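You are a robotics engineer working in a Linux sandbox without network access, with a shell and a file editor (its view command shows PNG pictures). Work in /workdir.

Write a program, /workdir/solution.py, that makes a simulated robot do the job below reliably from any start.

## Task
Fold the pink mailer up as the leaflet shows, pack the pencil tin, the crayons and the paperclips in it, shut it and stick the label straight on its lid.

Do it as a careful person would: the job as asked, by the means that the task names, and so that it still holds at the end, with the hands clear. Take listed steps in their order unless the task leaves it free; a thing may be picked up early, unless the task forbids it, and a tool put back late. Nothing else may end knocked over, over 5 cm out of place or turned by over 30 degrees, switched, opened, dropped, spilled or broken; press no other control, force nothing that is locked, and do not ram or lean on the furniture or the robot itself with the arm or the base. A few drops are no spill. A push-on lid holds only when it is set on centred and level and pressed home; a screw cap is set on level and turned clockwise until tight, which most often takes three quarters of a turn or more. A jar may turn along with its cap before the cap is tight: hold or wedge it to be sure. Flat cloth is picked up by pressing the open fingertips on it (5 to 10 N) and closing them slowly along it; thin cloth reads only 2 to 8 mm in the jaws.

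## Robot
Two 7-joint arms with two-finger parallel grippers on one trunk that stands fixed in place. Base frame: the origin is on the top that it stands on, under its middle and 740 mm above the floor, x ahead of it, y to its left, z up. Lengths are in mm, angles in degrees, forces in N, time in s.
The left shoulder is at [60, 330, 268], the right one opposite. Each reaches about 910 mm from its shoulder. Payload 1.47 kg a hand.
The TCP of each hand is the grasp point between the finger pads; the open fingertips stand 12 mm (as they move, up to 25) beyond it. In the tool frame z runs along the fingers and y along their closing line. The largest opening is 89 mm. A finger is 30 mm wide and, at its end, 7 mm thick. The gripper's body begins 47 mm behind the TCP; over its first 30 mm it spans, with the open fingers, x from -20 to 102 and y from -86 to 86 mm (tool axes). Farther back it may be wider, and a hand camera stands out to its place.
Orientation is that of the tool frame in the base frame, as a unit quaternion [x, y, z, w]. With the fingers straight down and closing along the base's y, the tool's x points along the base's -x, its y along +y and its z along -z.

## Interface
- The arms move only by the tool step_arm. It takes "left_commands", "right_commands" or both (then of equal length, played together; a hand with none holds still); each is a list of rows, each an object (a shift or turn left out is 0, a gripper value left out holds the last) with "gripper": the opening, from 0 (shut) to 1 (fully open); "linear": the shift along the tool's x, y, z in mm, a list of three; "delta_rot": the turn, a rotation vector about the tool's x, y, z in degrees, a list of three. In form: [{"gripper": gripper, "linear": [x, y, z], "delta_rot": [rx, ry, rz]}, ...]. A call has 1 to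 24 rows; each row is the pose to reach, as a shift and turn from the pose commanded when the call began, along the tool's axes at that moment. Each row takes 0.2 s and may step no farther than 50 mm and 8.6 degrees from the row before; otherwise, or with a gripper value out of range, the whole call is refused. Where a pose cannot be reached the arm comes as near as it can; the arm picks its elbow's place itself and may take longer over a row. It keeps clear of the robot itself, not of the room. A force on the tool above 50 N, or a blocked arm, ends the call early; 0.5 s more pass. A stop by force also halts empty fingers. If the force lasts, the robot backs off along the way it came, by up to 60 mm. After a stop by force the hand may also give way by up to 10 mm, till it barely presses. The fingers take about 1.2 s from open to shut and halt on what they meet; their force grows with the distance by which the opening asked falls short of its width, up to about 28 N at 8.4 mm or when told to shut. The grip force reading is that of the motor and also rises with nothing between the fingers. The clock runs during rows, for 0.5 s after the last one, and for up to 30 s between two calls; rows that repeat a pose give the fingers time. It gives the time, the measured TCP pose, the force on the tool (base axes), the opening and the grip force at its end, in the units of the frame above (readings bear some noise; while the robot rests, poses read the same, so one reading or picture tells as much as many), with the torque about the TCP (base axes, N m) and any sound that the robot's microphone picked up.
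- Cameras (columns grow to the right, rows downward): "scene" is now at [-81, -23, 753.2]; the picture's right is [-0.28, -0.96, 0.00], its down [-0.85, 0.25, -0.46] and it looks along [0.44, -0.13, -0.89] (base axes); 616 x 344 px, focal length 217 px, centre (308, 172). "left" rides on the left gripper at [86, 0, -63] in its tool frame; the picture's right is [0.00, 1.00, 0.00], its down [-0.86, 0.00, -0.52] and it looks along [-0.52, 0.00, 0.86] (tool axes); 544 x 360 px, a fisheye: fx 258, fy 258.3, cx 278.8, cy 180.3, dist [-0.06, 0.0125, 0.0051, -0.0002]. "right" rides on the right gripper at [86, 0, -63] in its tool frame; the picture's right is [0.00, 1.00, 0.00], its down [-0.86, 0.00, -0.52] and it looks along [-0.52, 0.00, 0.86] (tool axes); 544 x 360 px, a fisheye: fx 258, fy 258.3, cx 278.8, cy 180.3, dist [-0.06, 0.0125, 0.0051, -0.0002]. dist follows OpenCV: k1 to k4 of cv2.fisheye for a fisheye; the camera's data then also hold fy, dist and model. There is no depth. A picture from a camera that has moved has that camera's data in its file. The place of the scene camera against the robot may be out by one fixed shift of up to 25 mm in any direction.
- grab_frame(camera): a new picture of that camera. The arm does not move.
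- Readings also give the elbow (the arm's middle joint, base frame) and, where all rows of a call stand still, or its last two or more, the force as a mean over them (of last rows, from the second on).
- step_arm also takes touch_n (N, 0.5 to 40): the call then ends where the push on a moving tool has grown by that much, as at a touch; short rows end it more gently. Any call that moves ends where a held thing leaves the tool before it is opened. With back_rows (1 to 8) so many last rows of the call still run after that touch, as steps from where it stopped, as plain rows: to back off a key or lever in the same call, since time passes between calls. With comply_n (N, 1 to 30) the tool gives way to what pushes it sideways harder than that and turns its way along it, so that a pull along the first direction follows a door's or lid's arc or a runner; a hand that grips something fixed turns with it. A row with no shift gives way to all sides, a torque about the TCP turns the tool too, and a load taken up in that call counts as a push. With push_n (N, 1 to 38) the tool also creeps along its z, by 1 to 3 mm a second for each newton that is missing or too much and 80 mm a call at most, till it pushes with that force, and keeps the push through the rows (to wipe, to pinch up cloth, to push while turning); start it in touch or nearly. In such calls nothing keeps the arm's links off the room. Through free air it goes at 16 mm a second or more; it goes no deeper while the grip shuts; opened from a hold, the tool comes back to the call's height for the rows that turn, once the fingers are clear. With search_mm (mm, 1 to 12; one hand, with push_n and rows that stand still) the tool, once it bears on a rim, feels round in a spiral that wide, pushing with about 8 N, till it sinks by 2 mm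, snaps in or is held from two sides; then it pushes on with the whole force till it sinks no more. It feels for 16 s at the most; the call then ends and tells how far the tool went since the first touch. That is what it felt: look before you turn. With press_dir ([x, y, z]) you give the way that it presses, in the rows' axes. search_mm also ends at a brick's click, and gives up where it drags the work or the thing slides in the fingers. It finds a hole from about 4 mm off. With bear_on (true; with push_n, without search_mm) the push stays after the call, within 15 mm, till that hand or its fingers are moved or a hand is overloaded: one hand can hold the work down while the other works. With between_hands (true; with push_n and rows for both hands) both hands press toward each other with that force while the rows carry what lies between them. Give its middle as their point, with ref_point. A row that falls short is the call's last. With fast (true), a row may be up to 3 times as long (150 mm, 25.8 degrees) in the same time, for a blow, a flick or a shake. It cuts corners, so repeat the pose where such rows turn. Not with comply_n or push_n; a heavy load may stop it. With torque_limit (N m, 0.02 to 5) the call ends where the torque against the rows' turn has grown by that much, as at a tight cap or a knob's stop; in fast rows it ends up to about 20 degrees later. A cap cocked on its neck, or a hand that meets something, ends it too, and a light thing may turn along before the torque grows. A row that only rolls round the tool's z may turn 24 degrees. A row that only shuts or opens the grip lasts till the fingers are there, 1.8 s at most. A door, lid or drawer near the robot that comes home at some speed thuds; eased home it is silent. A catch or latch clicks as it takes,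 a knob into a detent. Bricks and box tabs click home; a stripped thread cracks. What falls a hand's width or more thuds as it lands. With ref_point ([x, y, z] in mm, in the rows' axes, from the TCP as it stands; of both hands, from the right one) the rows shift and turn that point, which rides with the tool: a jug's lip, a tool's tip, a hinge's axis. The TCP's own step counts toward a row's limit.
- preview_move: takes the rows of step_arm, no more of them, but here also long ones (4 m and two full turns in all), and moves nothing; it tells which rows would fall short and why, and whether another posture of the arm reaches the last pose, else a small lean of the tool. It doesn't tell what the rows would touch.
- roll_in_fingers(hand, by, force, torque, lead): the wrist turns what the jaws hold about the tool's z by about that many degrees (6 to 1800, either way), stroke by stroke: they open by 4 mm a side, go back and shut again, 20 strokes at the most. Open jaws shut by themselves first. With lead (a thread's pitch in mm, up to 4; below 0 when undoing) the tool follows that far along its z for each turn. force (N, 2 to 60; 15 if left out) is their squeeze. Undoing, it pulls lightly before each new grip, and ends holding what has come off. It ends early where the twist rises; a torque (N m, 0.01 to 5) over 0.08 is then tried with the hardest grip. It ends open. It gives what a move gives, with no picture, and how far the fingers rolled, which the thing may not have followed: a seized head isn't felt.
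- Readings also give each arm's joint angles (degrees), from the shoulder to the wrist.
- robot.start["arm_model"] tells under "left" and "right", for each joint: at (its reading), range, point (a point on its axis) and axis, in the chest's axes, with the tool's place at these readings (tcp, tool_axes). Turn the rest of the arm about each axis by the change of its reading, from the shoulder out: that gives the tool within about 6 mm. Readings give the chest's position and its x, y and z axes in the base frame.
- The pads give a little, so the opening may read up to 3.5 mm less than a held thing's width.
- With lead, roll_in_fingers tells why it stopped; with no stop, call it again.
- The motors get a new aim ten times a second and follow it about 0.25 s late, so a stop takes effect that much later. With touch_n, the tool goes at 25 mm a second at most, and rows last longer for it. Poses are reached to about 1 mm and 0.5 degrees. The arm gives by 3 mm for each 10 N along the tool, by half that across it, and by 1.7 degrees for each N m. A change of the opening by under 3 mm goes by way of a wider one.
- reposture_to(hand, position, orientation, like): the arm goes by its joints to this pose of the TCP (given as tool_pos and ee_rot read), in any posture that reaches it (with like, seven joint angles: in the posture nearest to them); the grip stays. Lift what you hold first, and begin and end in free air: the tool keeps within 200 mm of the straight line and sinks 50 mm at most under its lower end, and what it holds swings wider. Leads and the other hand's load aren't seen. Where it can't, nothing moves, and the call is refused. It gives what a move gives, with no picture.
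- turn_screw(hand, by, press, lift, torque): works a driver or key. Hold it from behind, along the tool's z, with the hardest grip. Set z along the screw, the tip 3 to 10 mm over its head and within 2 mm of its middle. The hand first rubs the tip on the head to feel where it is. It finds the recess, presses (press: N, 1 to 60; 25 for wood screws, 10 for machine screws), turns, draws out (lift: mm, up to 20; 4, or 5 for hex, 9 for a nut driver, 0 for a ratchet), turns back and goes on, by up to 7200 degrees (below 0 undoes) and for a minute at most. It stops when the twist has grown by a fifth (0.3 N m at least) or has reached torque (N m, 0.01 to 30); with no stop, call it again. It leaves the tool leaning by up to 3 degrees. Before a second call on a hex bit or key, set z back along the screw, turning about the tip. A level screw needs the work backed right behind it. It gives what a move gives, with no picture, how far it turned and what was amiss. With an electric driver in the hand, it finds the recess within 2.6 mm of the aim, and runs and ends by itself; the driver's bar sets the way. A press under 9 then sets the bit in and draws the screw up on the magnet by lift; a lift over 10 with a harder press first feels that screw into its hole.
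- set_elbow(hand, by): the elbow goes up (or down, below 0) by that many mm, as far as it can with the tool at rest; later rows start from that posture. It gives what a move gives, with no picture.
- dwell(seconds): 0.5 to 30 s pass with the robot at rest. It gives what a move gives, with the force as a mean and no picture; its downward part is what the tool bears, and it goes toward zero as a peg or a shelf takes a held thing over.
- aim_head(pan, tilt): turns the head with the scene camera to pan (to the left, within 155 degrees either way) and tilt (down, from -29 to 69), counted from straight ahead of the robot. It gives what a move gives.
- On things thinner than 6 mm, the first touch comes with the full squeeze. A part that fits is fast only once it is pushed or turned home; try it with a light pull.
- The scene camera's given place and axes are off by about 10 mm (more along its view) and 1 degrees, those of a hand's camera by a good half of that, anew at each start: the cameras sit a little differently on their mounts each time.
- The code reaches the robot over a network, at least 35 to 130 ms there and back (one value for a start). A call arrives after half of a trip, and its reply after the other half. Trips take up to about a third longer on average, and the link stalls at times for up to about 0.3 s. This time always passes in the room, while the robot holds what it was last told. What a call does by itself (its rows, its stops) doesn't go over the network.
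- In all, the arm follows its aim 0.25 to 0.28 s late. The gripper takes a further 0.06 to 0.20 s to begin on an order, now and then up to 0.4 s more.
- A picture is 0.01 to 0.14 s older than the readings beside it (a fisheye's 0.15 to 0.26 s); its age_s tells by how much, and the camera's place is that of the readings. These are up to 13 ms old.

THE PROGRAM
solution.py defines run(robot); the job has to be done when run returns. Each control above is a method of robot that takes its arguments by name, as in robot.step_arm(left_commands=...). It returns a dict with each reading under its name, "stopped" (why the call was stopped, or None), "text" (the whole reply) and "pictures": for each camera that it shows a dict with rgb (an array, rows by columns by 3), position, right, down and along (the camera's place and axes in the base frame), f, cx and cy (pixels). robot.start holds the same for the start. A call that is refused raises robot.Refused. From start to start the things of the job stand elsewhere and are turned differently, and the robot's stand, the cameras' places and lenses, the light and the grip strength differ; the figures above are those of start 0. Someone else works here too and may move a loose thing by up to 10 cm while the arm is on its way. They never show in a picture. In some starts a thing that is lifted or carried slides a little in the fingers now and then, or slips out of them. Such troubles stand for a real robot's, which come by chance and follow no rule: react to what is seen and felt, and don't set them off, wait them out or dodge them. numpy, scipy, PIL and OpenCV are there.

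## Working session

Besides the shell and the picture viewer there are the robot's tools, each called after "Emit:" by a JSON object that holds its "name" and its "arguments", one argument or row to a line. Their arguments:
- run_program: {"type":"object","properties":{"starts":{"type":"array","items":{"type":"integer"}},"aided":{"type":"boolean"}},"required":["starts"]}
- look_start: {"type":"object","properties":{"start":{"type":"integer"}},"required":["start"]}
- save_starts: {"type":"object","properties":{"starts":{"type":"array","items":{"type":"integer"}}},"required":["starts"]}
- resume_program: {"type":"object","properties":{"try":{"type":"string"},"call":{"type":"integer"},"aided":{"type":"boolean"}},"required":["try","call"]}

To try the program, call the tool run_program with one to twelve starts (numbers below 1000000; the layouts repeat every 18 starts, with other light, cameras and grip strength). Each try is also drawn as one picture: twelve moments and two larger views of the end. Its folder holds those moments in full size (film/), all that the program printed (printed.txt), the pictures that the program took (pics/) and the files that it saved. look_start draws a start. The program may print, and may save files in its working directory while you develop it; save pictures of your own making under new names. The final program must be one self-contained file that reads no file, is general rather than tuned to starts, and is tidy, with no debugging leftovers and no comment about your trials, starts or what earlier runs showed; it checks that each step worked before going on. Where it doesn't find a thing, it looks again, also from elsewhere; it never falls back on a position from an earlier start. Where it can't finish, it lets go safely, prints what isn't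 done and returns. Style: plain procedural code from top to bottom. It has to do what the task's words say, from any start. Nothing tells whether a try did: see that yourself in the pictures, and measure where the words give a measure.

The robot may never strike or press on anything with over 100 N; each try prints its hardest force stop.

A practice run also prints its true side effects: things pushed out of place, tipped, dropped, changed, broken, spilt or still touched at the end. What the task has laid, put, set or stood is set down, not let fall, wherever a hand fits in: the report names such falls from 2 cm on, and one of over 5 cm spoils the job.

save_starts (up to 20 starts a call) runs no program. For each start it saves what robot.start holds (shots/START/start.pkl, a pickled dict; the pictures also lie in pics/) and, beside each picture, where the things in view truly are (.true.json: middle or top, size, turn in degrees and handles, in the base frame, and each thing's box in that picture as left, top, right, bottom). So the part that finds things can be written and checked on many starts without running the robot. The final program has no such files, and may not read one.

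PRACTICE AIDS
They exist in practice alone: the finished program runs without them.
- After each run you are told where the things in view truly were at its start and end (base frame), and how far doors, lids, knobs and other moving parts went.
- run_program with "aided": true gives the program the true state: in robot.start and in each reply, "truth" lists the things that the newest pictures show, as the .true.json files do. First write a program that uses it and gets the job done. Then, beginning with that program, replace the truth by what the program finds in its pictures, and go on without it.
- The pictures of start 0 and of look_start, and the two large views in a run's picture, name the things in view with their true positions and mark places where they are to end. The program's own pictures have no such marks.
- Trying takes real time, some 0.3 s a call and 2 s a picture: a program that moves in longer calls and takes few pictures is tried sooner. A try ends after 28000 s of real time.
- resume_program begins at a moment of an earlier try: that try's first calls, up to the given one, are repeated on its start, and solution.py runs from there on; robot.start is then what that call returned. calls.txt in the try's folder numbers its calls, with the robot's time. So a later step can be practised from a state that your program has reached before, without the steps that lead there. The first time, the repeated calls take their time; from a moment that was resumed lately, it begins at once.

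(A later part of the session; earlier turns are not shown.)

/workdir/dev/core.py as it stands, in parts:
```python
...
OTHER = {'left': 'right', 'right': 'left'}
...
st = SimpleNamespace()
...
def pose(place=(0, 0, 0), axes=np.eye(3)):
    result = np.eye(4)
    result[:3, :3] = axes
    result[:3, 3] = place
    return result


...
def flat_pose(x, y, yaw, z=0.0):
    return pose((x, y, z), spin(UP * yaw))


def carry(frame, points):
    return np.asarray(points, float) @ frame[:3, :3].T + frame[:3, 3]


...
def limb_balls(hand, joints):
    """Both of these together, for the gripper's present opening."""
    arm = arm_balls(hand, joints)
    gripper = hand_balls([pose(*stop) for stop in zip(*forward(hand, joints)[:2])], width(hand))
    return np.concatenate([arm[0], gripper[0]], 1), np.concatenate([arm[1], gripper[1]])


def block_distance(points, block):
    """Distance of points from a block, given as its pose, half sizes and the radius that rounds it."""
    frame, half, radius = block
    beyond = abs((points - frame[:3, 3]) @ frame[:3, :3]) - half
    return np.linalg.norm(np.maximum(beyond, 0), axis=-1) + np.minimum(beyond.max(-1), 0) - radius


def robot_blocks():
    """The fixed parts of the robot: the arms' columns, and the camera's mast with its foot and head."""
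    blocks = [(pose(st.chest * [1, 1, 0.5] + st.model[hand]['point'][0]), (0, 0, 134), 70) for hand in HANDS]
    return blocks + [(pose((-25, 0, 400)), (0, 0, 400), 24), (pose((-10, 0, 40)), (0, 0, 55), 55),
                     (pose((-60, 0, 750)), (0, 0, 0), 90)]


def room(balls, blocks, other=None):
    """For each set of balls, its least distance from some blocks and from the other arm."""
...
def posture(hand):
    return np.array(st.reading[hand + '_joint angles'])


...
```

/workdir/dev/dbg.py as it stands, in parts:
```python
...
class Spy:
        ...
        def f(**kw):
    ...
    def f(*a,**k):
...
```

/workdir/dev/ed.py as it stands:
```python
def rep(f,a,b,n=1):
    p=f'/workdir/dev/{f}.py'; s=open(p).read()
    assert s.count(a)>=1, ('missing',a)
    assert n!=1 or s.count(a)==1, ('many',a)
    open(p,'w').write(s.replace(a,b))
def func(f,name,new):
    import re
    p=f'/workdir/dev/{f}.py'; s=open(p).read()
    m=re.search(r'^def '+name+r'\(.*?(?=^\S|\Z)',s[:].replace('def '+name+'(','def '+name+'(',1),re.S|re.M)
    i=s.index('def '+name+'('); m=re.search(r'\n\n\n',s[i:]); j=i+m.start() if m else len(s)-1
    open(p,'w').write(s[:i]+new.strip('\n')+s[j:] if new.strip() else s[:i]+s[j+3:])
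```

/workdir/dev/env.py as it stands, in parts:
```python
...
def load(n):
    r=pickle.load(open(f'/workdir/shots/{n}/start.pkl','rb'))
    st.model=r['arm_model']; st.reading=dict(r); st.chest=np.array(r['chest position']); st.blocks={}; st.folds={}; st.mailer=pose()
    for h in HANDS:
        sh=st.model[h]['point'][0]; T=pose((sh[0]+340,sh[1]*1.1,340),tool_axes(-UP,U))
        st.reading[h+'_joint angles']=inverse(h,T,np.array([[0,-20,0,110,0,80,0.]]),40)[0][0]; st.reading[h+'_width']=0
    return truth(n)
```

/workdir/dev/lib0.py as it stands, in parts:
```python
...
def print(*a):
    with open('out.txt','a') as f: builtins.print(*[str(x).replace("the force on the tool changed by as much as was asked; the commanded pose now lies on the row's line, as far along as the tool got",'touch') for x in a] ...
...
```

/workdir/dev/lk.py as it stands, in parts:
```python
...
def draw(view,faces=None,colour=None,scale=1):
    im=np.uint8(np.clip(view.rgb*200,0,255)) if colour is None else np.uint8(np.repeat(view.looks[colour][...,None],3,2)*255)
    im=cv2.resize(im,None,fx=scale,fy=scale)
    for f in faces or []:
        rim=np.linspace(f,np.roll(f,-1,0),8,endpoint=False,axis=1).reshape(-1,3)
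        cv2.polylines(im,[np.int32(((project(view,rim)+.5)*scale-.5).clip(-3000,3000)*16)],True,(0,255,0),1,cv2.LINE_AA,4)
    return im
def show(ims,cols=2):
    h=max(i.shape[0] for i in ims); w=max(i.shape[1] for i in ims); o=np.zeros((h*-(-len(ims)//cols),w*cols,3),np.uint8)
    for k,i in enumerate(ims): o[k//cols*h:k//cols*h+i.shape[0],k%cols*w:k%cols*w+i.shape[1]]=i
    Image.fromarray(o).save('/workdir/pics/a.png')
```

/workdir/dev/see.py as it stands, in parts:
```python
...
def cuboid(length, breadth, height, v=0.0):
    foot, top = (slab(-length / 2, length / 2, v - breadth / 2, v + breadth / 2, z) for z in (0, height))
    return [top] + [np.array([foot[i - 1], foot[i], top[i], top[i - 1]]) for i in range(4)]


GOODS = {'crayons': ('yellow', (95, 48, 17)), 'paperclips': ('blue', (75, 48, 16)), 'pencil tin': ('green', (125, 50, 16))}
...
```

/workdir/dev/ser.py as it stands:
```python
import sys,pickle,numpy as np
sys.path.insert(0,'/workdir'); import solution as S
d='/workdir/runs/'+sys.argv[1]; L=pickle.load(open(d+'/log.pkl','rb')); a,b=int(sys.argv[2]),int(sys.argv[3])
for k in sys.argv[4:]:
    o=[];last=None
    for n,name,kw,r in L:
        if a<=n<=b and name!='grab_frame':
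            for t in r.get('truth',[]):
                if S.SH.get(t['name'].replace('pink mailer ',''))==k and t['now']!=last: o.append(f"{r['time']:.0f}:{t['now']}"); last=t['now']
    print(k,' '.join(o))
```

```bash
cd /workdir; for s in 1 3 4 5 7 8 13 14; do ./o +1 $s 130 | grep -A3 -E "B1[3-6][0-9]|STOP.*force" | head -5 | sed "s/^/$s /"; ./o +1 $s 150| grep -B3 -A1 right_lid | grep -E "right_lid|see_m"; done
```

```text
1   #98 STOP stopped in row 11 (left hand): the force on the tool passed its limit at 55 N (the readings are from after the stop); t
1 #99 204s overbend left NO d(-3,-12,-3.1) B143 -be-16 +be-16 L[0,1,7] R[-1,0,5]
1 #111 218s see_mailer 1 q0.82! <f79 b83 l-1> d(1,-1,0.0) B80 -be-5 R[1,0,6]
1 #117 236s overbend left ok d(-57,-19,-5.0) z14 tilt5 B89 -o2 -t3 +be40 +o-4 +w5 L[11,0,0] R[-6,-0,9]
1 #121 249s overbend left NO d(-58,-26,-8.1) B81 +be20 +o-1 +w2 R[-0,-1,5]
3 #99 198s overbend right ok d(1,-8,1.7) F68 B157 L-2 -be-59 +be-59 L[2,-0,28] R[-1,4,22]
3 #106 208s see_mailer -1 q0.77 <f67 b95 l-3> d(0,-1,-0.4) B92 L2 +be-27 L[2,-0,29]
3 #111 224s overbend right ok d(-0,-1,-0.2) B79 -be156 L[1,-0,28] R[0,-1,0]
3 #115 237s overbend right ok d(0,-1,-0.2) F73 -fe150 -be91 L[1,-0,28] R[-0,0,0]
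#180 363s see_mailer -1 q0.90 <f89 b75 l5 +o49 +r9 +i9 -o46 -r13 -i11> d(-0,1,-0.7) -fe87 
#184 378s right_lid -1 d(-0,1,-0.7)  
4 #104 206s overbend right ok d(2,-10,3.1) F72 B154 -be-51 +be-51 L[3,-1,30] R[-3,2,20]
4 #112 217s see_mailer -1 q0.72 <f73 b92 l-2> d(-0,1,-0.0) B90 +be-23 L[2,-1,30]
4 #117 234s overbend right ok d(0,1,-0.0) B78 -be150 L[2,-1,30] R[-0,-0,-0]
4 #121 248s overbend right ok d(-0,1,0.0) F70 -fe150 -be88 L[2,-1,30] R[-0,0,0]
4 --
#187 381s see_mailer -1 q0.91 <f87 b77 l4 +o46 +r14 +i14 -o40 -r15 -i15> d(0,1,0.0)  
#192 398s right_lid -1 d(0,1,0.0) B90 
5   #97 STOP stopped in row 11 (left hand): the force on the tool passed its limit at 51 N (the readings are from after the stop); t
5 #98 193s overbend left NO d(-1,-8,-2.6) B145 -be-20 +be-20 L[1,1,7] R[-1,2,5]
5 #105 203s see_mailer 1 q0.81 <f81 b83 l1> d(-0,2,0.2) B83 -be-8 R[0,-0,5]
5 #111 219s overbend left ok d(-6,-3,-1.0) B68 +be149 L[0,-0,0] R[-1,0,5]
5 #115 232s overbend left NO d(-12,40,12.8) +fe1 +be86 L[0,-0,0] R[-0,0,5]
#182 362s see_mailer 1 q0.65 <f89 b82 l2 -o44 -r13 -i13 +o3 +r15 +i15> d(-2,1,0.1)  
#186 378s right_lid 1 d(-2,1,0.1)  
7 #100 195s overbend right ok d(-0,-7,2.1) F65 B158 L-3 -be-64 +be-64 L[2,0,30] R[-4,5,23]
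7 #107 205s see_mailer -1 q0.42 <f80 b95 l-5> d(-2,5,-1.8) B93 L2 +be-30 L[1,0,31]
7 #113 221s overbend right ok d(-2,5,-1.7) B83 -be147 L[1,0,31] R[-0,-0,0]
7 #117 234s overbend right ok d(-2,5,-1.7) F70 -fe157 -be85 L[1,0,31] R[0,0,0]
#183 359s see_mailer -1 q0.85 <f89 b80 l3 +o44 +r14 +i14 -o47 -r12 -i9> d(-1,1,-0.3)  
#188 375s right_lid -1 d(-1,1,-0.3)  
8   #131 STOP stopped in row 11 (left hand): the force on the tool passed its limit at 56 N (the readings are from after the stop); 
8 #132 257s overbend left NO d(-0,-10,-3.2) B145 -be-20 +be-20 L[1,1,7] R[0,1,6]
8 #139 267s see_mailer 1 q0.64 <f79 b84 l2> d(2,-2,0.5) B83 -be-8 R[1,-0,6]
8 #145 284s overbend left ok d(-57,-20,-3.6) z14 tilt5 B89 -o2 -t3 +be41 +o-4 +w5 L[11,1,0] R[-6,-0,9]
8 #149 296s overbend left NO d(-57,-28,-6.9) B83 -o-0 +be21 +o-0 +w1 R[-0,-1,5]
13 #106 209s overbend right ok d(2,-12,3.8) F75 B153 -be-46 +be-46 L[3,-1,30] R[-2,2,20]
13 #114 220s see_mailer -1 q0.69 <f76 b90 l-0> d(-1,1,-0.1) B89 +be-20 L[2,-0,30]
13 #119 235s overbend right ok d(-1,1,-0.3) B77 -be150 L[1,-1,31] R[-0,-0,0]
13 #123 248s overbend right ok d(-1,2,-0.2) F72 -fe152 -be87 L[1,-0,31] R[-0,0,0]
#188 371s see_mailer -1 q0.88 <f89 b76 l3 +o49 +r9 +i9 -o47 -r12 -i9> d(0,1,0.1) -fe88 
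#193 388s right_lid -1 d(0,1,-0.1) B89 
14 #103 199s overbend left ok d(-1,-8,-2.7) F66 B157 L-3 -be-61 +be-61 L[4,4,23] R[-3,-0,30]
14 #110 209s see_mailer 1 q0.60 <f66 b93 l1> d(0,-1,0.1) B92 L2 -be-28 R[-2,-0,30]
14 #115 224s overbend left ok d(0,-1,0.3) B80 +be156 L[0,-0,0] R[-2,-0,30]
14 #119 237s overbend left ok d(0,-1,0.3) F72 +fe149 +be90 L[0,0,0] R[-2,-0,30]
#183 359s see_mailer 1 q0.80 <f91 b74 l4 -o45 -r14 -i14 +o41 +r15 +i12> d(1,2,0.2) +fe86 
#187 374s right_lid 1 d(1,2,0.2)  
```

```bash
cd /workdir && python dev/lg.py 060_start3 181 201 | cut -c1-130; python dev/ser.py 060_start3 181 207 B F -t; python dev/lg.py 060_start14 186 204 | cut -c1-130;python dev/ser.py 060_start14 181 207 B F +t;  python dev/ser.py 060_start7 181 210 B F -t -i;  python dev/ser.py 060_start4 188 215 B F -t -i; python dev/ser.py 060_start13 188 215 B F -t -i
```

```text
181 repo 366 R tip[-65.4,197.9,288.9] w0 F[-0.7,-0.1,0.2]    
182 step 368 R tip[-65.4,63.3,248.5] w0 F[0.9,-0.5,0.6]  B92  
183 dwel 377     
184 step 378 R tip[-66.8,125.2,312.3] w0 F[-0.3,-0.4,-0.1]    
185 step 380 R tip[-66.6,125.7,316.4] w63 F[0.1,-0.1,-0.1]    
186 repo 382 R tip[-140.3,36.5,417.5] w63 F[-0.2,0.0,0.3]    
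187 repo 385 R tip[-250.9,-13.4,143.2] w63 F[-0.1,0.2,-0.2]    
188 step 386 R tip[-251.4,-16.7,83.5] w63 F[0.9,-0.4,-0.1]  -o48  
189 step 391 R tip[-80.5,-14.2,64.8] w64 F[-3.5,0.2,3.8]  -i31 -fe90 -o90 -be98 -w5  
190 step 393 R tip[-82.2,-15.5,42.4] w59 F[-4.3,-1.9,7.6]  -i82 -be94 B77  
191 step 395 R tip[-85.8,-15.4,36.7] w54 F[-4.9,2.2,19.0]  -i102 -be90  
192 step 396 R tip[-88.2,-15.7,31.4] w54 F[5.9,-0.8,16.4]  -i108  
193 step 398 R tip[-91.3,-15.6,29.5] w54 F[10.9,-1.7,14.3]  -i110  
194 step 399 R tip[-92.3,-15.7,28.6] w53 F[10.4,-1.8,13.8]    
195 step 402 R tip[-93.3,-15.9,24.3] w49 F[12.5,-2.6,14.0]  -i113 B80  
196 step 405 R tip[-95.4,-15.5,12.6] w50 F[11.5,-3.6,11.2] push_n   
197 step 408 R tip[-96.3,-15.4,11.4] w48 F[5.9,1.5,24.3] push_n B82  
198 step 411 R tip[-97.8,-16.1,9.2] w35 F[1.1,4.6,35.2] push_n -i109  
199 step 413 R tip[-101.9,-16.9,7.9] w21 F[-5.7,4.6,36.1] push_n -i105  
200 step 415 R tip[-104.2,-11.3,9.8] w34 F[3.9,-1.8,1.8]   stopped in row 6 (right hand): the held  
201 step 417 R tip[-103.6,-12.0,29.8] w19 F[1.0,0.1,-0.1]  -i113  
B 366:77.8 368:92.1 378:91.9 393:77.4 395:77.7 396:78.1 398:78.5 399:78.9 402:79.9 405:81.0 408:81.8 411:82.3 413:82.6 415:82.8 419:82.7 421:82.8 423:82.7 424:80.0
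F 366:89.8 377:89.9 378:89.8 396:89.7 398:89.6 405:89.5 413:89.6 417:89.5 418:83.4 419:82.8 422:82.7 424:80.0
-t 
186 dwel 373     
187 step 374 L tip[66.4,124.4,309.7] w0 F[-0.6,-0.1,0.9]    
188 step 377 L tip[66.6,125.0,313.7] w64 F[0.2,-0.1,0.1]    
189 repo 379 L tip[141.0,36.3,413.0] w64 F[0.5,-0.9,-0.1]    
190 repo 381 L tip[250.9,-13.2,143.6] w64 F[0.2,0.0,0.0]    
191 step 382 L tip[252.3,-14.5,83.2] w64 F[0.1,0.3,-0.2]  +o42  
192 step 387 L tip[79.9,-13.7,63.4] w63 F[3.5,0.0,2.6]  +i30 +fe90 +o90 +be94 +w-1 B82  
193 step 390 L tip[82.3,-13.4,36.6] w57 F[1.4,-0.3,2.2]  +i57 +be91  
194 step 392 L tip[88.4,-12.4,24.2] w43 F[2.1,-0.8,3.9]  +i72 +be93  
195 step 393 L tip[97.1,-11.1,14.4] w25 F[3.3,0.1,-0.7]  +i89 +be90 stopped in row 3 (left hand): the held t 
196 step 394 L tip[97.3,-11.5,14.4] w25 F[2.9,0.7,-0.3]    
197 step 395 L tip[102.5,-12.0,14.2] w14 F[2.9,0.8,1.0]  +i105  
198 step 396 L tip[103.9,-12.3,14.1] w10 F[4.9,0.8,1.8]  +i111  
199 step 398 L tip[103.0,-13.2,11.5] w13 F[1.9,0.6,1.1]  +i108  
200 step 401 L tip[102.2,-14.7,8.4] w13 F[7.6,3.6,13.1] push_n   
201 step 402 L tip[102.6,-14.6,8.7] w13 F[10.2,6.1,19.8] push_n  stopped in row 3 (left hand): the held t 
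202 step 405 L tip[101.8,-15.2,7.9] w13 F[7.6,6.1,24.0] push_n   
203 step 408 L tip[101.2,-15.4,7.5] w14 F[10.8,8.6,34.9] push_n   
204 step 411 L tip[101.6,-15.9,7.4] w12 F[11.2,8.1,35.9] push_n   
B 363:76.6 364:92.1 374:91.6 382:91.5 387:81.8 390:82.5 392:82.9 393:83.0 394:83.2 395:83.3 398:83.2 401:83.3
F 363:89.6 364:89.7 373:89.8 374:89.6 390:89.7 393:89.5 395:89.7 396:89.9 398:89.8 401:89.9 411:90.0 413:89.8 415:89.6
+t 
B 361:81.0 365:92.0 387:76.9 389:77.0 391:77.2 392:77.6 393:78.0 394:78.2 397:79.2 400:80.2 403:81.0 406:81.5 411:82.2 413:82.4 415:82.5 420:82.6 421:82.3 422:80.9
F 361:89.9 365:90.0 375:89.9 387:89.8 393:89.7 403:89.8 420:82.3 421:81.1 422:81.0
-t 
-i 381:11.0 387:33.7 389:87.3 391:103.4 392:108.4 393:110.1 394:110.5 397:112.3 400:113.4 403:113.0 406:113.9 411:114.9 413:119.7 415:119.3 417:119.2 420:105.2 421:97.4 422:97.6
B 384:79.1 386:79.2 388:92.1 398:89.5 400:87.9 402:87.0 405:86.0 407:85.6 408:85.2 413:84.1 414:84.5 416:84.9 417:85.2 419:85.1 422:84.9
F 384:89.9 400:89.8 414:89.9 417:90.0 419:90.3 420:90.6 422:89.9 425:90.4 427:90.3
-t 
-i 407:8.7 413:18.5 414:40.7 416:55.1 417:72.1 419:104.5 420:109.8 422:103.0 425:94.3 427:94.2 428:95.3
B 374:77.2 378:92.1 388:89.2 390:88.5 393:87.8 396:86.8 397:86.6 398:86.4 405:85.9 406:86.0 409:85.8 423:85.5
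F 374:89.7 405:89.8 408:89.9 409:90.0 410:90.3 413:89.8 416:90.2 418:90.5
-t 397:13.6 403:82.6 405:98.8 406:98.9 408:97.6 409:72.5 410:70.5 413:78.4 416:85.4 418:85.5 419:85.7
-i 397:8.5 403:17.7 405:30.7 406:48.3 408:65.0 409:101.3 410:109.5 413:100.9 416:94.0 418:93.9 419:94.6 433:94.7
```

```bash
cd /workdir && ./o +8 8 110 | head -22; ./o 32 13 150 | grep -v posture
```

```text
21:22
runs/060_start8
#32 70s bear_down left d(-1,-0,-0.2)  L[4,0,22]
#37 76s spot maile ok q0.95 d(1,-0,-0.2)  L[2,0,30]
#48 92s feel_edge right bite24 z2.5 d(1,-0,-0.2)  L[2,0,29] R[0,-1,2]
#50 97s prise right NO d(1,-0,-0.2)  L[2,0,29]
#61 112s spot maile ok q0.92 d(1,0,0.0)  
#61 112s choose_workplace -1 348,-115,95 d(1,0,0.0)  
#64 123s bear_down left d(-2,-1,-0.1)  L[4,0,22]
#69 129s spot maile ok q0.95 d(1,-1,-0.2)  L[2,-0,30]
#77 140s feel_edge right bite8 z3.6 d(1,-0,-0.0) F3 L[2,0,30] R[-3,-11,-0]
#79 145s prise right ok d(1,-0,-0.0) F21 L[2,1,30]
#83 153s raise_front_wall -1 d(0,1,0.1) F89 R[-1,-0,4]
#85 160s move_to_workplace -1 d(1,3,0.5) z2 tilt2  R[-1,1,6]
#88 167s bear_down left d(2,2,0.1)  L[3,1,18] R[-0,2,8]
#90 173s overbend right ok d(1,44,0.1) z62 tilt70 F22 B70 L[1,1,20] R[-2,-4,5]
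#97 188s overbend right ok d(-1,-4,0.3) F140 B27 -fe-7 +fe-7 R[0,-0,8]
#101 198s bear_down left d(1,0,0.1) F81 -fe-1 +fe-1 L[0,2,7] R[0,1,10]
#110 213s bear_down right d(0,-0,0.1)  L[1,2,9] R[1,3,23]
#117 219s see_mailer 1 q0.82 <f80 b28 l-2> d(2,1,0.2)  R[-0,1,30]
#128 239s see_mailer 1 q0.81 <f81 b67 l2> d(2,1,0.1) B67 R[0,1,30]
  #131 STOP stopped in row 11 (left hand): the force on the tool passed its limit at 56 N (the readings are fr
21:22
runs/060_start13
  #206 EXTRA {'heard': 'click, click'}
#207 418s roll_side -1 d(0,1,-0.0) B85 -be90 -t86 -i94 
  #216 STOP stopped in row 6 (left hand): the held thing left the tool; the commanded pose is now the measured one
  #223 EXTRA {'heard': 'click, click'}
#224 453s roll_side 1 d(1,1,0.1) +be90 +o90 +t90 +i90 
#238 468s see_mailer -1 q0.84 <f87 b86 l1> d(0,2,-0.0)  
#244 477s spot crayo ok q0.96 e(0,1,-0) d(0,2,-0.0)  
#257 501s spot crayo ok q0.80 e(-2,1,-0) d(1,2,0.3)  
#257 501s pack crayo at[32.  4. 12.] yaw90 tilt0 d(1,2,0.3)  
#262 507s spot paper ok q0.76 e(-1,1,0) d(1,2,0.3)  
#275 529s spot paper ok q0.78 e(0,1,0) d(-1,1,-0.2)  
#275 529s pack paper at[-32.   2.  11.] yaw-90 tilt0 d(-1,1,-0.2)  
#281 540s spot penci ok q0.74 e(-1,2,1) d(-1,2,-0.2)  
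  #283 EXTRA {'left hand out of reach, approached as far as the arm can': "row 1 (row 1: the arm would meet the robot's body; short by 28.0 mm and 0.0
#287 546s spot penci ok q0.84 e(0,2,0) d(-1,1,-0.3)  
#292 556s spot penci ok q0.75 e(-1,2,1) d(-1,1,-0.3)  
  #294 EXTRA {'left hand out of reach, approached as far as the arm can': "row 1 (row 1: the arm would meet the robot's body; short by 28.0 mm and 0.0
#298 562s spot penci ok q0.85 e(0,2,0) d(-1,1,-0.3)  
#303 572s spot penci ok q0.74 e(-1,2,1) d(-1,1,-0.3)  
  #305 EXTRA {'left hand out of reach, approached as far as the arm can': "row 1 (row 1: the arm would meet the robot's body; short by 26.0 mm and 0.0
#309 578s spot penci ok q0.86 e(0,2,1) d(-1,1,-0.3)  
#314 588s spot penci ok q0.75 e(-1,2,1) d(-1,1,-0.3)  
  #316 EXTRA {'left hand out of reach, approached as far as the arm can': "row 1 (row 1: the arm would meet the robot's body; short by 29.0 mm and 0.0
#320 595s spot penci ok q0.85 e(0,2,1) d(-1,1,-0.3)  
#325 604s spot penci ok q0.73 e(-1,2,1) d(-1,1,-0.3)  
  #327 EXTRA {'left hand out of reach, approached as far as the arm can': "row 1 (row 1: the arm would meet the robot's body; short by 29.0 mm and 0.0
#331 611s spot penci ok q0.87 e(-0,2,1) d(-1,1,-0.3)  
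#336 621s spot penci ok q0.72 e(-1,2,1) d(-1,1,-0.3)  
  #338 EXTRA {'left hand out of reach, approached as far as the arm can': "row 1 (row 1: the arm would meet the robot's body; short by 30.0 mm and 0.0
#342 628s spot penci ok q0.85 e(-0,2,0) d(-1,2,-0.2)  
Stopped: the pencil tin could not be packed. Not done: packing it, shutting it, sticking the label on.
end 635 real 827 cpu 71
```

```bash
cd /workdir && ./o 48 4 150 | grep -v posture | grep -E "STOP|pack|label|lid|bear|REF|EXTRA|see_m|plan"
```

```text
  #247 EXTRA {'left hand out of reach, approached as far as the arm can': 'row 14 (row 14: the arm would meet the other arm; short by 8.0 mm and 6.0 d
  #250 EXTRA {'left hand out of reach, approached as far as the arm can': 'row 8 (row 8: the arm would meet the other arm; short by 14.0 mm and 6.0 de
  #257 EXTRA {'left hand out of reach, approached as far as the arm can': 'row 2 (row 2: the arm would meet the other arm; short by 9.0 mm and 0.0 deg
#276 531s pack crayo at[33.  2. 12.] yaw-90 tilt0 d(1,2,-0.0)  
#294 560s pack paper at[-32.   3.  11.] yaw90 tilt0 d(1,2,-0.0)  
  #306 EXTRA {'left hand out of reach, approached as far as the arm can': 'row 1 (row 1: the arm would meet the other arm; short by 10.0 mm and 0.0 de
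  #308 EXTRA {'left hand out of reach, approached as far as the arm can': 'row 1 (row 1: the arm would meet the other arm; short by 18.0 mm and 0.0 de
  #310 EXTRA {'left hand out of reach, approached as far as the arm can': 'row 1 (row 1: the arm would meet the other arm; short by 34.0 mm and 2.0 de
  #312 EXTRA {'left hand out of reach, approached as far as the arm can': 'row 1 (row 1: the arm would meet the other arm; short by 5.0 mm and 0.0 deg
#321 590s pack penci at[-7. -9. 28.] yaw-1 tilt1 d(20,-3,-4.2)  
#328 598s see_mailer -1 q0.84 <f86 b84 l1> d(-0,2,0.0)  
#338 618s see_mailer -1 q0.82 <f85 b82 l4> d(0,1,0.3)  
#359 672s see_mailer -1 q0.85 <f86 b86 l4 t70 -w95> d(0,1,0.4) L-1 -w98 
#377 713s see_mailer 1 q0.93 <f85 b88 l1 t70 -w97 +w96> d(1,1,0.1) L-1 +w100 
#380 720s bear_down left d(1,1,0.1)  L[0,1,8]
#402 751s lower_lid -1 d(1,-4,0.5) L88 T91 -w92 
#405 756s bear_down right d(0,-4,0.6) L91 T89 R[-0,0,5]
#413 765s see_mailer -1 q0.95 <l85> d(1,1,-0.3)  
#414 768s plan_peeling ('left', 1, 24, 1) d(1,1,-0.3)  
#417 772s spot label ok q0.67 e(1,-1,-0) d(0,1,-0.3)  
#431 799s peel_label  at[502. 171. 180.] yaw-25 tilt46 d(0,1,-0.3)  
#438 818s bear_down right d(1,1,-0.3)  L[-0,-1,2] R[-1,1,8]
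  #458 STOP stopped in row 3 (right hand): the force on the tool passed its limit at 50 N (the readings are from after the stop); the commande
#468 865s see_mailer  q0.96 <l85> d(0,1,-0.4)  
#468 865s stick_label  at[14.  3. 76.] yaw0 tilt2 d(0,1,-0.4)  
The mailer is folded, packed, shut and labelled.
```

```bash
cd /workdir && python dev/lg.py 060_start8 38 47 | cut -c1-100; python dev/lg.py 060_start4 243 262 j| cut -c1-150;  python dev/lg.py 060_start4 295 321 j| cut -c1-130; python dev/lg.py 060_start4 446 461 | cut -c1-100
```

```text
38 step 78 R tip[-28.8,-109.3,8.7] w89 F[-0.6,-1.0,0.3]    
39 step 80 R tip[-28.5,-107.1,5.6] w89 F[-0.0,-0.2,-0.3]    
40 step 80 R tip[-28.7,-103.9,5.9] w89 F[0.8,0.6,-0.2]    
41 step 82 R tip[-29.5,-102.1,4.1] w89 F[1.0,0.5,-0.9]    
42 step 82 R tip[-29.2,-100.2,3.2] w89 F[0.9,-0.3,0.3]    
43 step 84 R tip[-29.8,-97.7,3.0] w89 F[0.6,-0.4,0.2]    
44 step 85 R tip[-29.3,-92.1,5.7] w89 F[-0.6,-1.6,2.5]    
45 step 87 R tip[-28.9,-86.4,5.7] w89 F[-0.2,-2.0,3.8]    
46 step 88 R tip[-28.6,-81.7,5.9] w89 F[-0.0,-1.9,3.0]    
47 step 90 R tip[-29.2,-75.8,6.0] w89 F[0.7,-1.5,2.7]    
244 step 486 L tip[-282.5,220.3,122.1] w80 F[-0.2,0.1,0.0] [64,4,4,131,-14,37,-129]    
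245 repo 487 L tip[-282.3,220.3,222.1] w80 F[0.1,-0.0,-0.4] [64,-4,5,122,-10,53,-134]    
247 step 491 L tip[-272.9,310.9,218.2] w80 F[-0.0,-0.2,-0.5] [66,2,12,114,-4,67,-57]    
248 repo 492 L tip[-272.7,309.9,318.5] w80 F[0.3,0.7,0.0] [65,0,12,99,-3,83,-58]    
250 step 494 L tip[-263.9,356.6,264.4] w80 F[0.4,0.1,-0.2] [67,4,15,102,-1,82,-21]    
251 repo 496 L tip[-248.3,392.2,122.4] w80 F[-0.4,-0.7,-0.6] [85,12,0,116,2,64,7]    
252 dwel 497     
255 step 499 L tip[-247.4,392.8,118.3] w66 F[0.0,0.1,0.1] [85,12,0,116,2,64,7]    
257 step 501 L tip[-248.3,392.8,125.8] w66 F[0.6,-0.1,0.1] [85,12,0,115,2,65,7]    
258 repo 503 L tip[-229.9,303.3,431.8] w66 F[-0.9,-0.3,-0.3] [75,-20,1,105,-2,80,-61]    
259 repo 505 L tip[-285.3,218.4,118.0] w66 F[-0.3,0.3,0.1] [71,5,-4,130,-13,37,-129]    
260 dwel 506     
295 step 561 L tip[-27.5,0.9,170.0] w66 F[0.3,-0.2,-0.0] [25,-6,-7,128,6,67,30]    
296 repo 563 L tip[-198.2,150.2,432.8] w66 F[-0.6,0.2,0.2] [51,-20,2,105,1,80,10]    
297 repo 564 L tip[-235.9,393.5,117.6] w66 F[-0.4,-0.4,-0.3] [79,10,9,118,-4,64,-8]    
298 dwel 566     
301 step 568 L tip[-222.4,387.2,38.2] w66 F[-0.3,-0.5,1.3] [78,16,9,125,-6,50,-7]    
302 step 570 L tip[-216.3,383.3,10.2] w66 F[0.1,0.5,0.5] [78,19,9,127,-7,46,-6] touch_n   
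303 step 572 L tip[-216.1,383.3,7.7] w50 F[0.0,-0.1,0.1] [78,19,9,127,-7,46,-6]    
304 step 573 L tip[-234.9,392.9,115.5] w50 F[-0.5,1.4,-1.3] [77,10,11,118,-5,64,-8]    
306 step 574 L tip[-235.4,393.1,116.4] w50 F[0.3,0.1,-0.4] [77,10,11,118,-5,64,-8]    
308 step 575 L tip[-235.4,393.1,116.9] w50 F[-0.1,-0.7,-0.7] [77,10,11,118,-5,64,-8]    
310 step 576 L tip[-235.4,393.1,116.9] w50 F[-0.1,-1.0,-0.9] [77,10,11,118,-5,64,-8]    
312 step 577 L tip[-235.4,393.1,116.9] w50 F[-0.8,-0.3,0.4] [77,10,11,118,-5,64,-8]    
313 repo 579 L tip[-180.5,147.8,317.0] w50 F[-0.8,-0.4,-0.6] [57,-1,-2,98,-4,96,-32]    
314 repo 580 L tip[-7.6,-9.7,155.0] w50 F[-0.2,-0.3,-0.8] [39,-2,-17,126,-6,70,-52]    
315 step 581 L tip[-6.5,-10.9,119.4] w50 F[0.8,0.6,-0.9] [38,1,-17,129,-5,64,-53]    
316 step 586 L tip[-11.1,-11.3,36.8] w50 F[-0.8,1.3,0.2] [37,11,-16,133,-3,49,-54] touch_n L-1 stopped in row 3 (left hand): the f
317 step 587 L tip[-10.2,-10.6,38.1] w59 F[-0.1,0.4,0.6] [37,11,-16,133,-3,50,-54]    
318 step 588 L tip[-9.3,-10.0,64.6] w59 F[0.4,0.7,0.5] [37,7,-16,132,-4,54,-53]    
319 step 589 L tip[-12.4,-8.8,190.7] w59 F[-0.1,0.0,0.3] [37,-4,-14,122,-6,75,-52]    
320 dwel 590     
446 step 834 R tip[12.1,33.5,79.0] w0 F[0.2,0.7,0.4]    
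447 step 836 R tip[11.9,33.2,77.6] w0 F[-2.9,1.2,7.8] push_n   
448 step 837 R tip[42.5,35.0,77.6] w0 F[-1.6,2.0,7.6]    
449 step 839 R tip[42.5,35.0,77.6] w0 F[-1.8,0.6,8.0] push_n   
450 step 840 R tip[39.8,3.2,76.3] w0 F[0.8,0.0,3.0]    
451 step 842 R tip[39.9,3.1,76.2] w0 F[-2.4,2.6,7.5] push_n   
452 step 843 R tip[-24.4,1.0,76.2] w0 F[-0.9,2.0,9.8]    
453 step 845 R tip[-24.4,1.0,76.2] w0 F[-0.8,1.1,7.8] push_n   
454 step 846 R tip[-23.4,34.6,77.6] w0 F[-2.0,-1.4,7.5]    
455 step 848 R tip[-23.4,34.7,77.5] w0 F[-1.4,0.1,7.8] push_n   
456 step 850 R tip[-21.6,-32.7,74.8] w0 F[-1.0,1.1,7.8]    
457 step 852 R tip[-21.6,-32.7,74.8] w0 F[-1.2,1.9,7.8] push_n   
458 step 853 R tip[10.8,-31.1,75.3] w0 F[0.2,0.4,0.9]   stopped in row 3 (right hand): the force 
459 step 855 R tip[10.8,-31.5,74.9] w0 F[-2.2,2.8,7.3] push_n   
460 step 856 R tip[46.5,-33.0,77.8] w0 F[0.7,-0.4,0.3]    
461 step 858 R tip[45.7,-33.2,74.9] w0 F[-1.5,2.1,7.2] push_n   
```

```bash
cd /workdir && ./o +1 4 100 | grep -E "^ *#2[3-6][0-9] " | grep -v EXTRA; cat > /tmp/a.py <<'E'
import sys,time; sys.path.insert(0,'/workdir/dev'); from lk import *
v=lk('060_start4',254); f=lambda n:[carry(flat_pose(*lk.d['truth'][n]['centre'][:2],lk.d['truth'][n]['yaw']),x) for x in cuboid(*GOODS[n][1])]
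show([draw(v[0],f('crayons')),draw(v[1],f('crayons'))])
L=pickle.load(open('runs/060_start4/log.pkl','rb'))
for n,name,kw,r in L:
    if n in(243,247,250,257,306):
        st.reading=r; b=limb_balls('left',posture('left')[None]); 
        print(n,r['right_tool_pos'],r['right_joint angles'],r['left_tool_pos'],room(b,[(pose((0,0,9000)),0,0)],'right').round(),room((b[0][:,2:],b[1][2:]),robot_blocks()).round(),[(t['centre']) for t in r['truth'] if t['name']=='crayons'])
E
python /tmp/a.py
```

```text
#236 472s see_mailer -1 q0.85 <f89 b83 l3> d(0,2,-0.1) -t85 
#243 483s spot crayo ok q0.96 e(-203,27,-72) d(1,2,-0.1)  
  #246 REFUSED reposture_to it found no way there; nothing moved [  89. -124.  237.] [ 85.   6.   0.
  #249 REFUSED reposture_to it found no way there; nothing moved [  89. -124.  237.] [ 85.   6.   0.
#254 497s spot crayo ok q0.76 e(2,-2,1) d(1,2,-0.1)  
  #256 REFUSED reposture_to it found no way there; nothing moved [  89. -124.  237.] [ 85.   6.   0.
#262 506s spot crayo ok q0.95 e(0,0,-0) d(1,2,-0.1)  Traceback (most recent call last):
  File "/tmp/a.py", line 7, in <module>
    st.reading=r; b=limb_balls('left',posture('left')[None]);
                                      ~~~~~~~^^^^^^^^
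  File "/workdir/solution.py", line 243, in posture
    return np.array(st.reading[hand + '_joint angles'])
                    ~~~~~~~~~~^^^^^^^^^^^^^^^^^^^^^^^^
KeyError: 'left_joint angles'
```

View /workdir/pics/a.png

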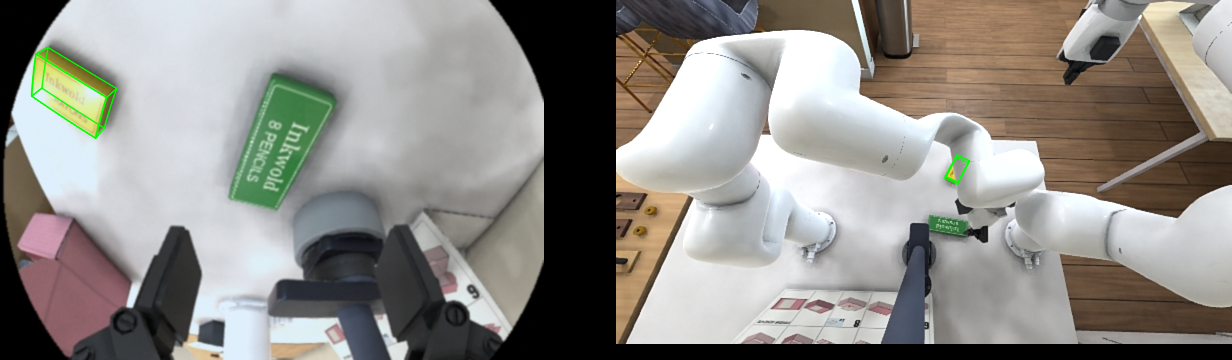

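```bash
cd /workdir && cat > /tmp/a.py <<'E'
import sys,time,glob; sys.path.insert(0,'/workdir/dev'); from lk import *
v=lk('060_start4',254)
for f in sorted(glob.glob('runs/0[3-6]*/log.pkl')):
  seen=set()
  for n,name,kw,r in pickle.load(open(f,'rb')):
    for k in r:
      if 'out of reach' in k and 'would meet' in r[k]:
        h=k.split()[0]; o=OTHER[h]; key=tuple(np.round(np.array(r[h+'_tool_pos'])/8))
        if key in seen: continue
        seen.add(key)
        st.reading=r; b=limb_balls(h,posture(h)[None]); g=np.array([block_distance(b[0][0,2:],bl)-b[1][2:] for bl in robot_blocks()]); i=np.unravel_index(g.argmin(),g.shape)
        print(f[5:-8],n,h,r[k].split('would meet')[1][:18],np.round(r[o+'_joint angles'][:3]),'arm',room(b,[(pose((0,0,9000)),0,0)],o).round(),'fixed',g.min().round(),int(i[0]),int(i[1])+2,b[0][0,i[1]+2].round())
E
python /tmp/a.py
```

```text
060_start13 283 left  the robot's body; [ -6. -27.  -0.] arm [152.] fixed 9.0 1 17 [ 119. -265.   52.]
060_start13 294 left  the robot's body; [ -6. -27.  -0.] arm [151.] fixed 8.0 1 17 [ 117. -265.   52.]
060_start4 247 left  the other arm; sh [ -6. -27.  -0.] arm [80.] fixed 55.0 1 10 [ 105. -192.  307.]
060_start4 250 left  the other arm; sh [ -6. -27.  -0.] arm [46.] fixed 43.0 1 10 [ 107. -227.  347.]
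060_start4 257 left  the other arm; sh [ -6. -27.  -0.] arm [63.] fixed 20.0 1 10 [ 112. -227.  205.]
060_start4 306 left  the other arm; sh [ -6. -27.  -0.] arm [61.] fixed 18.0 1 10 [  68. -217.  198.]
```

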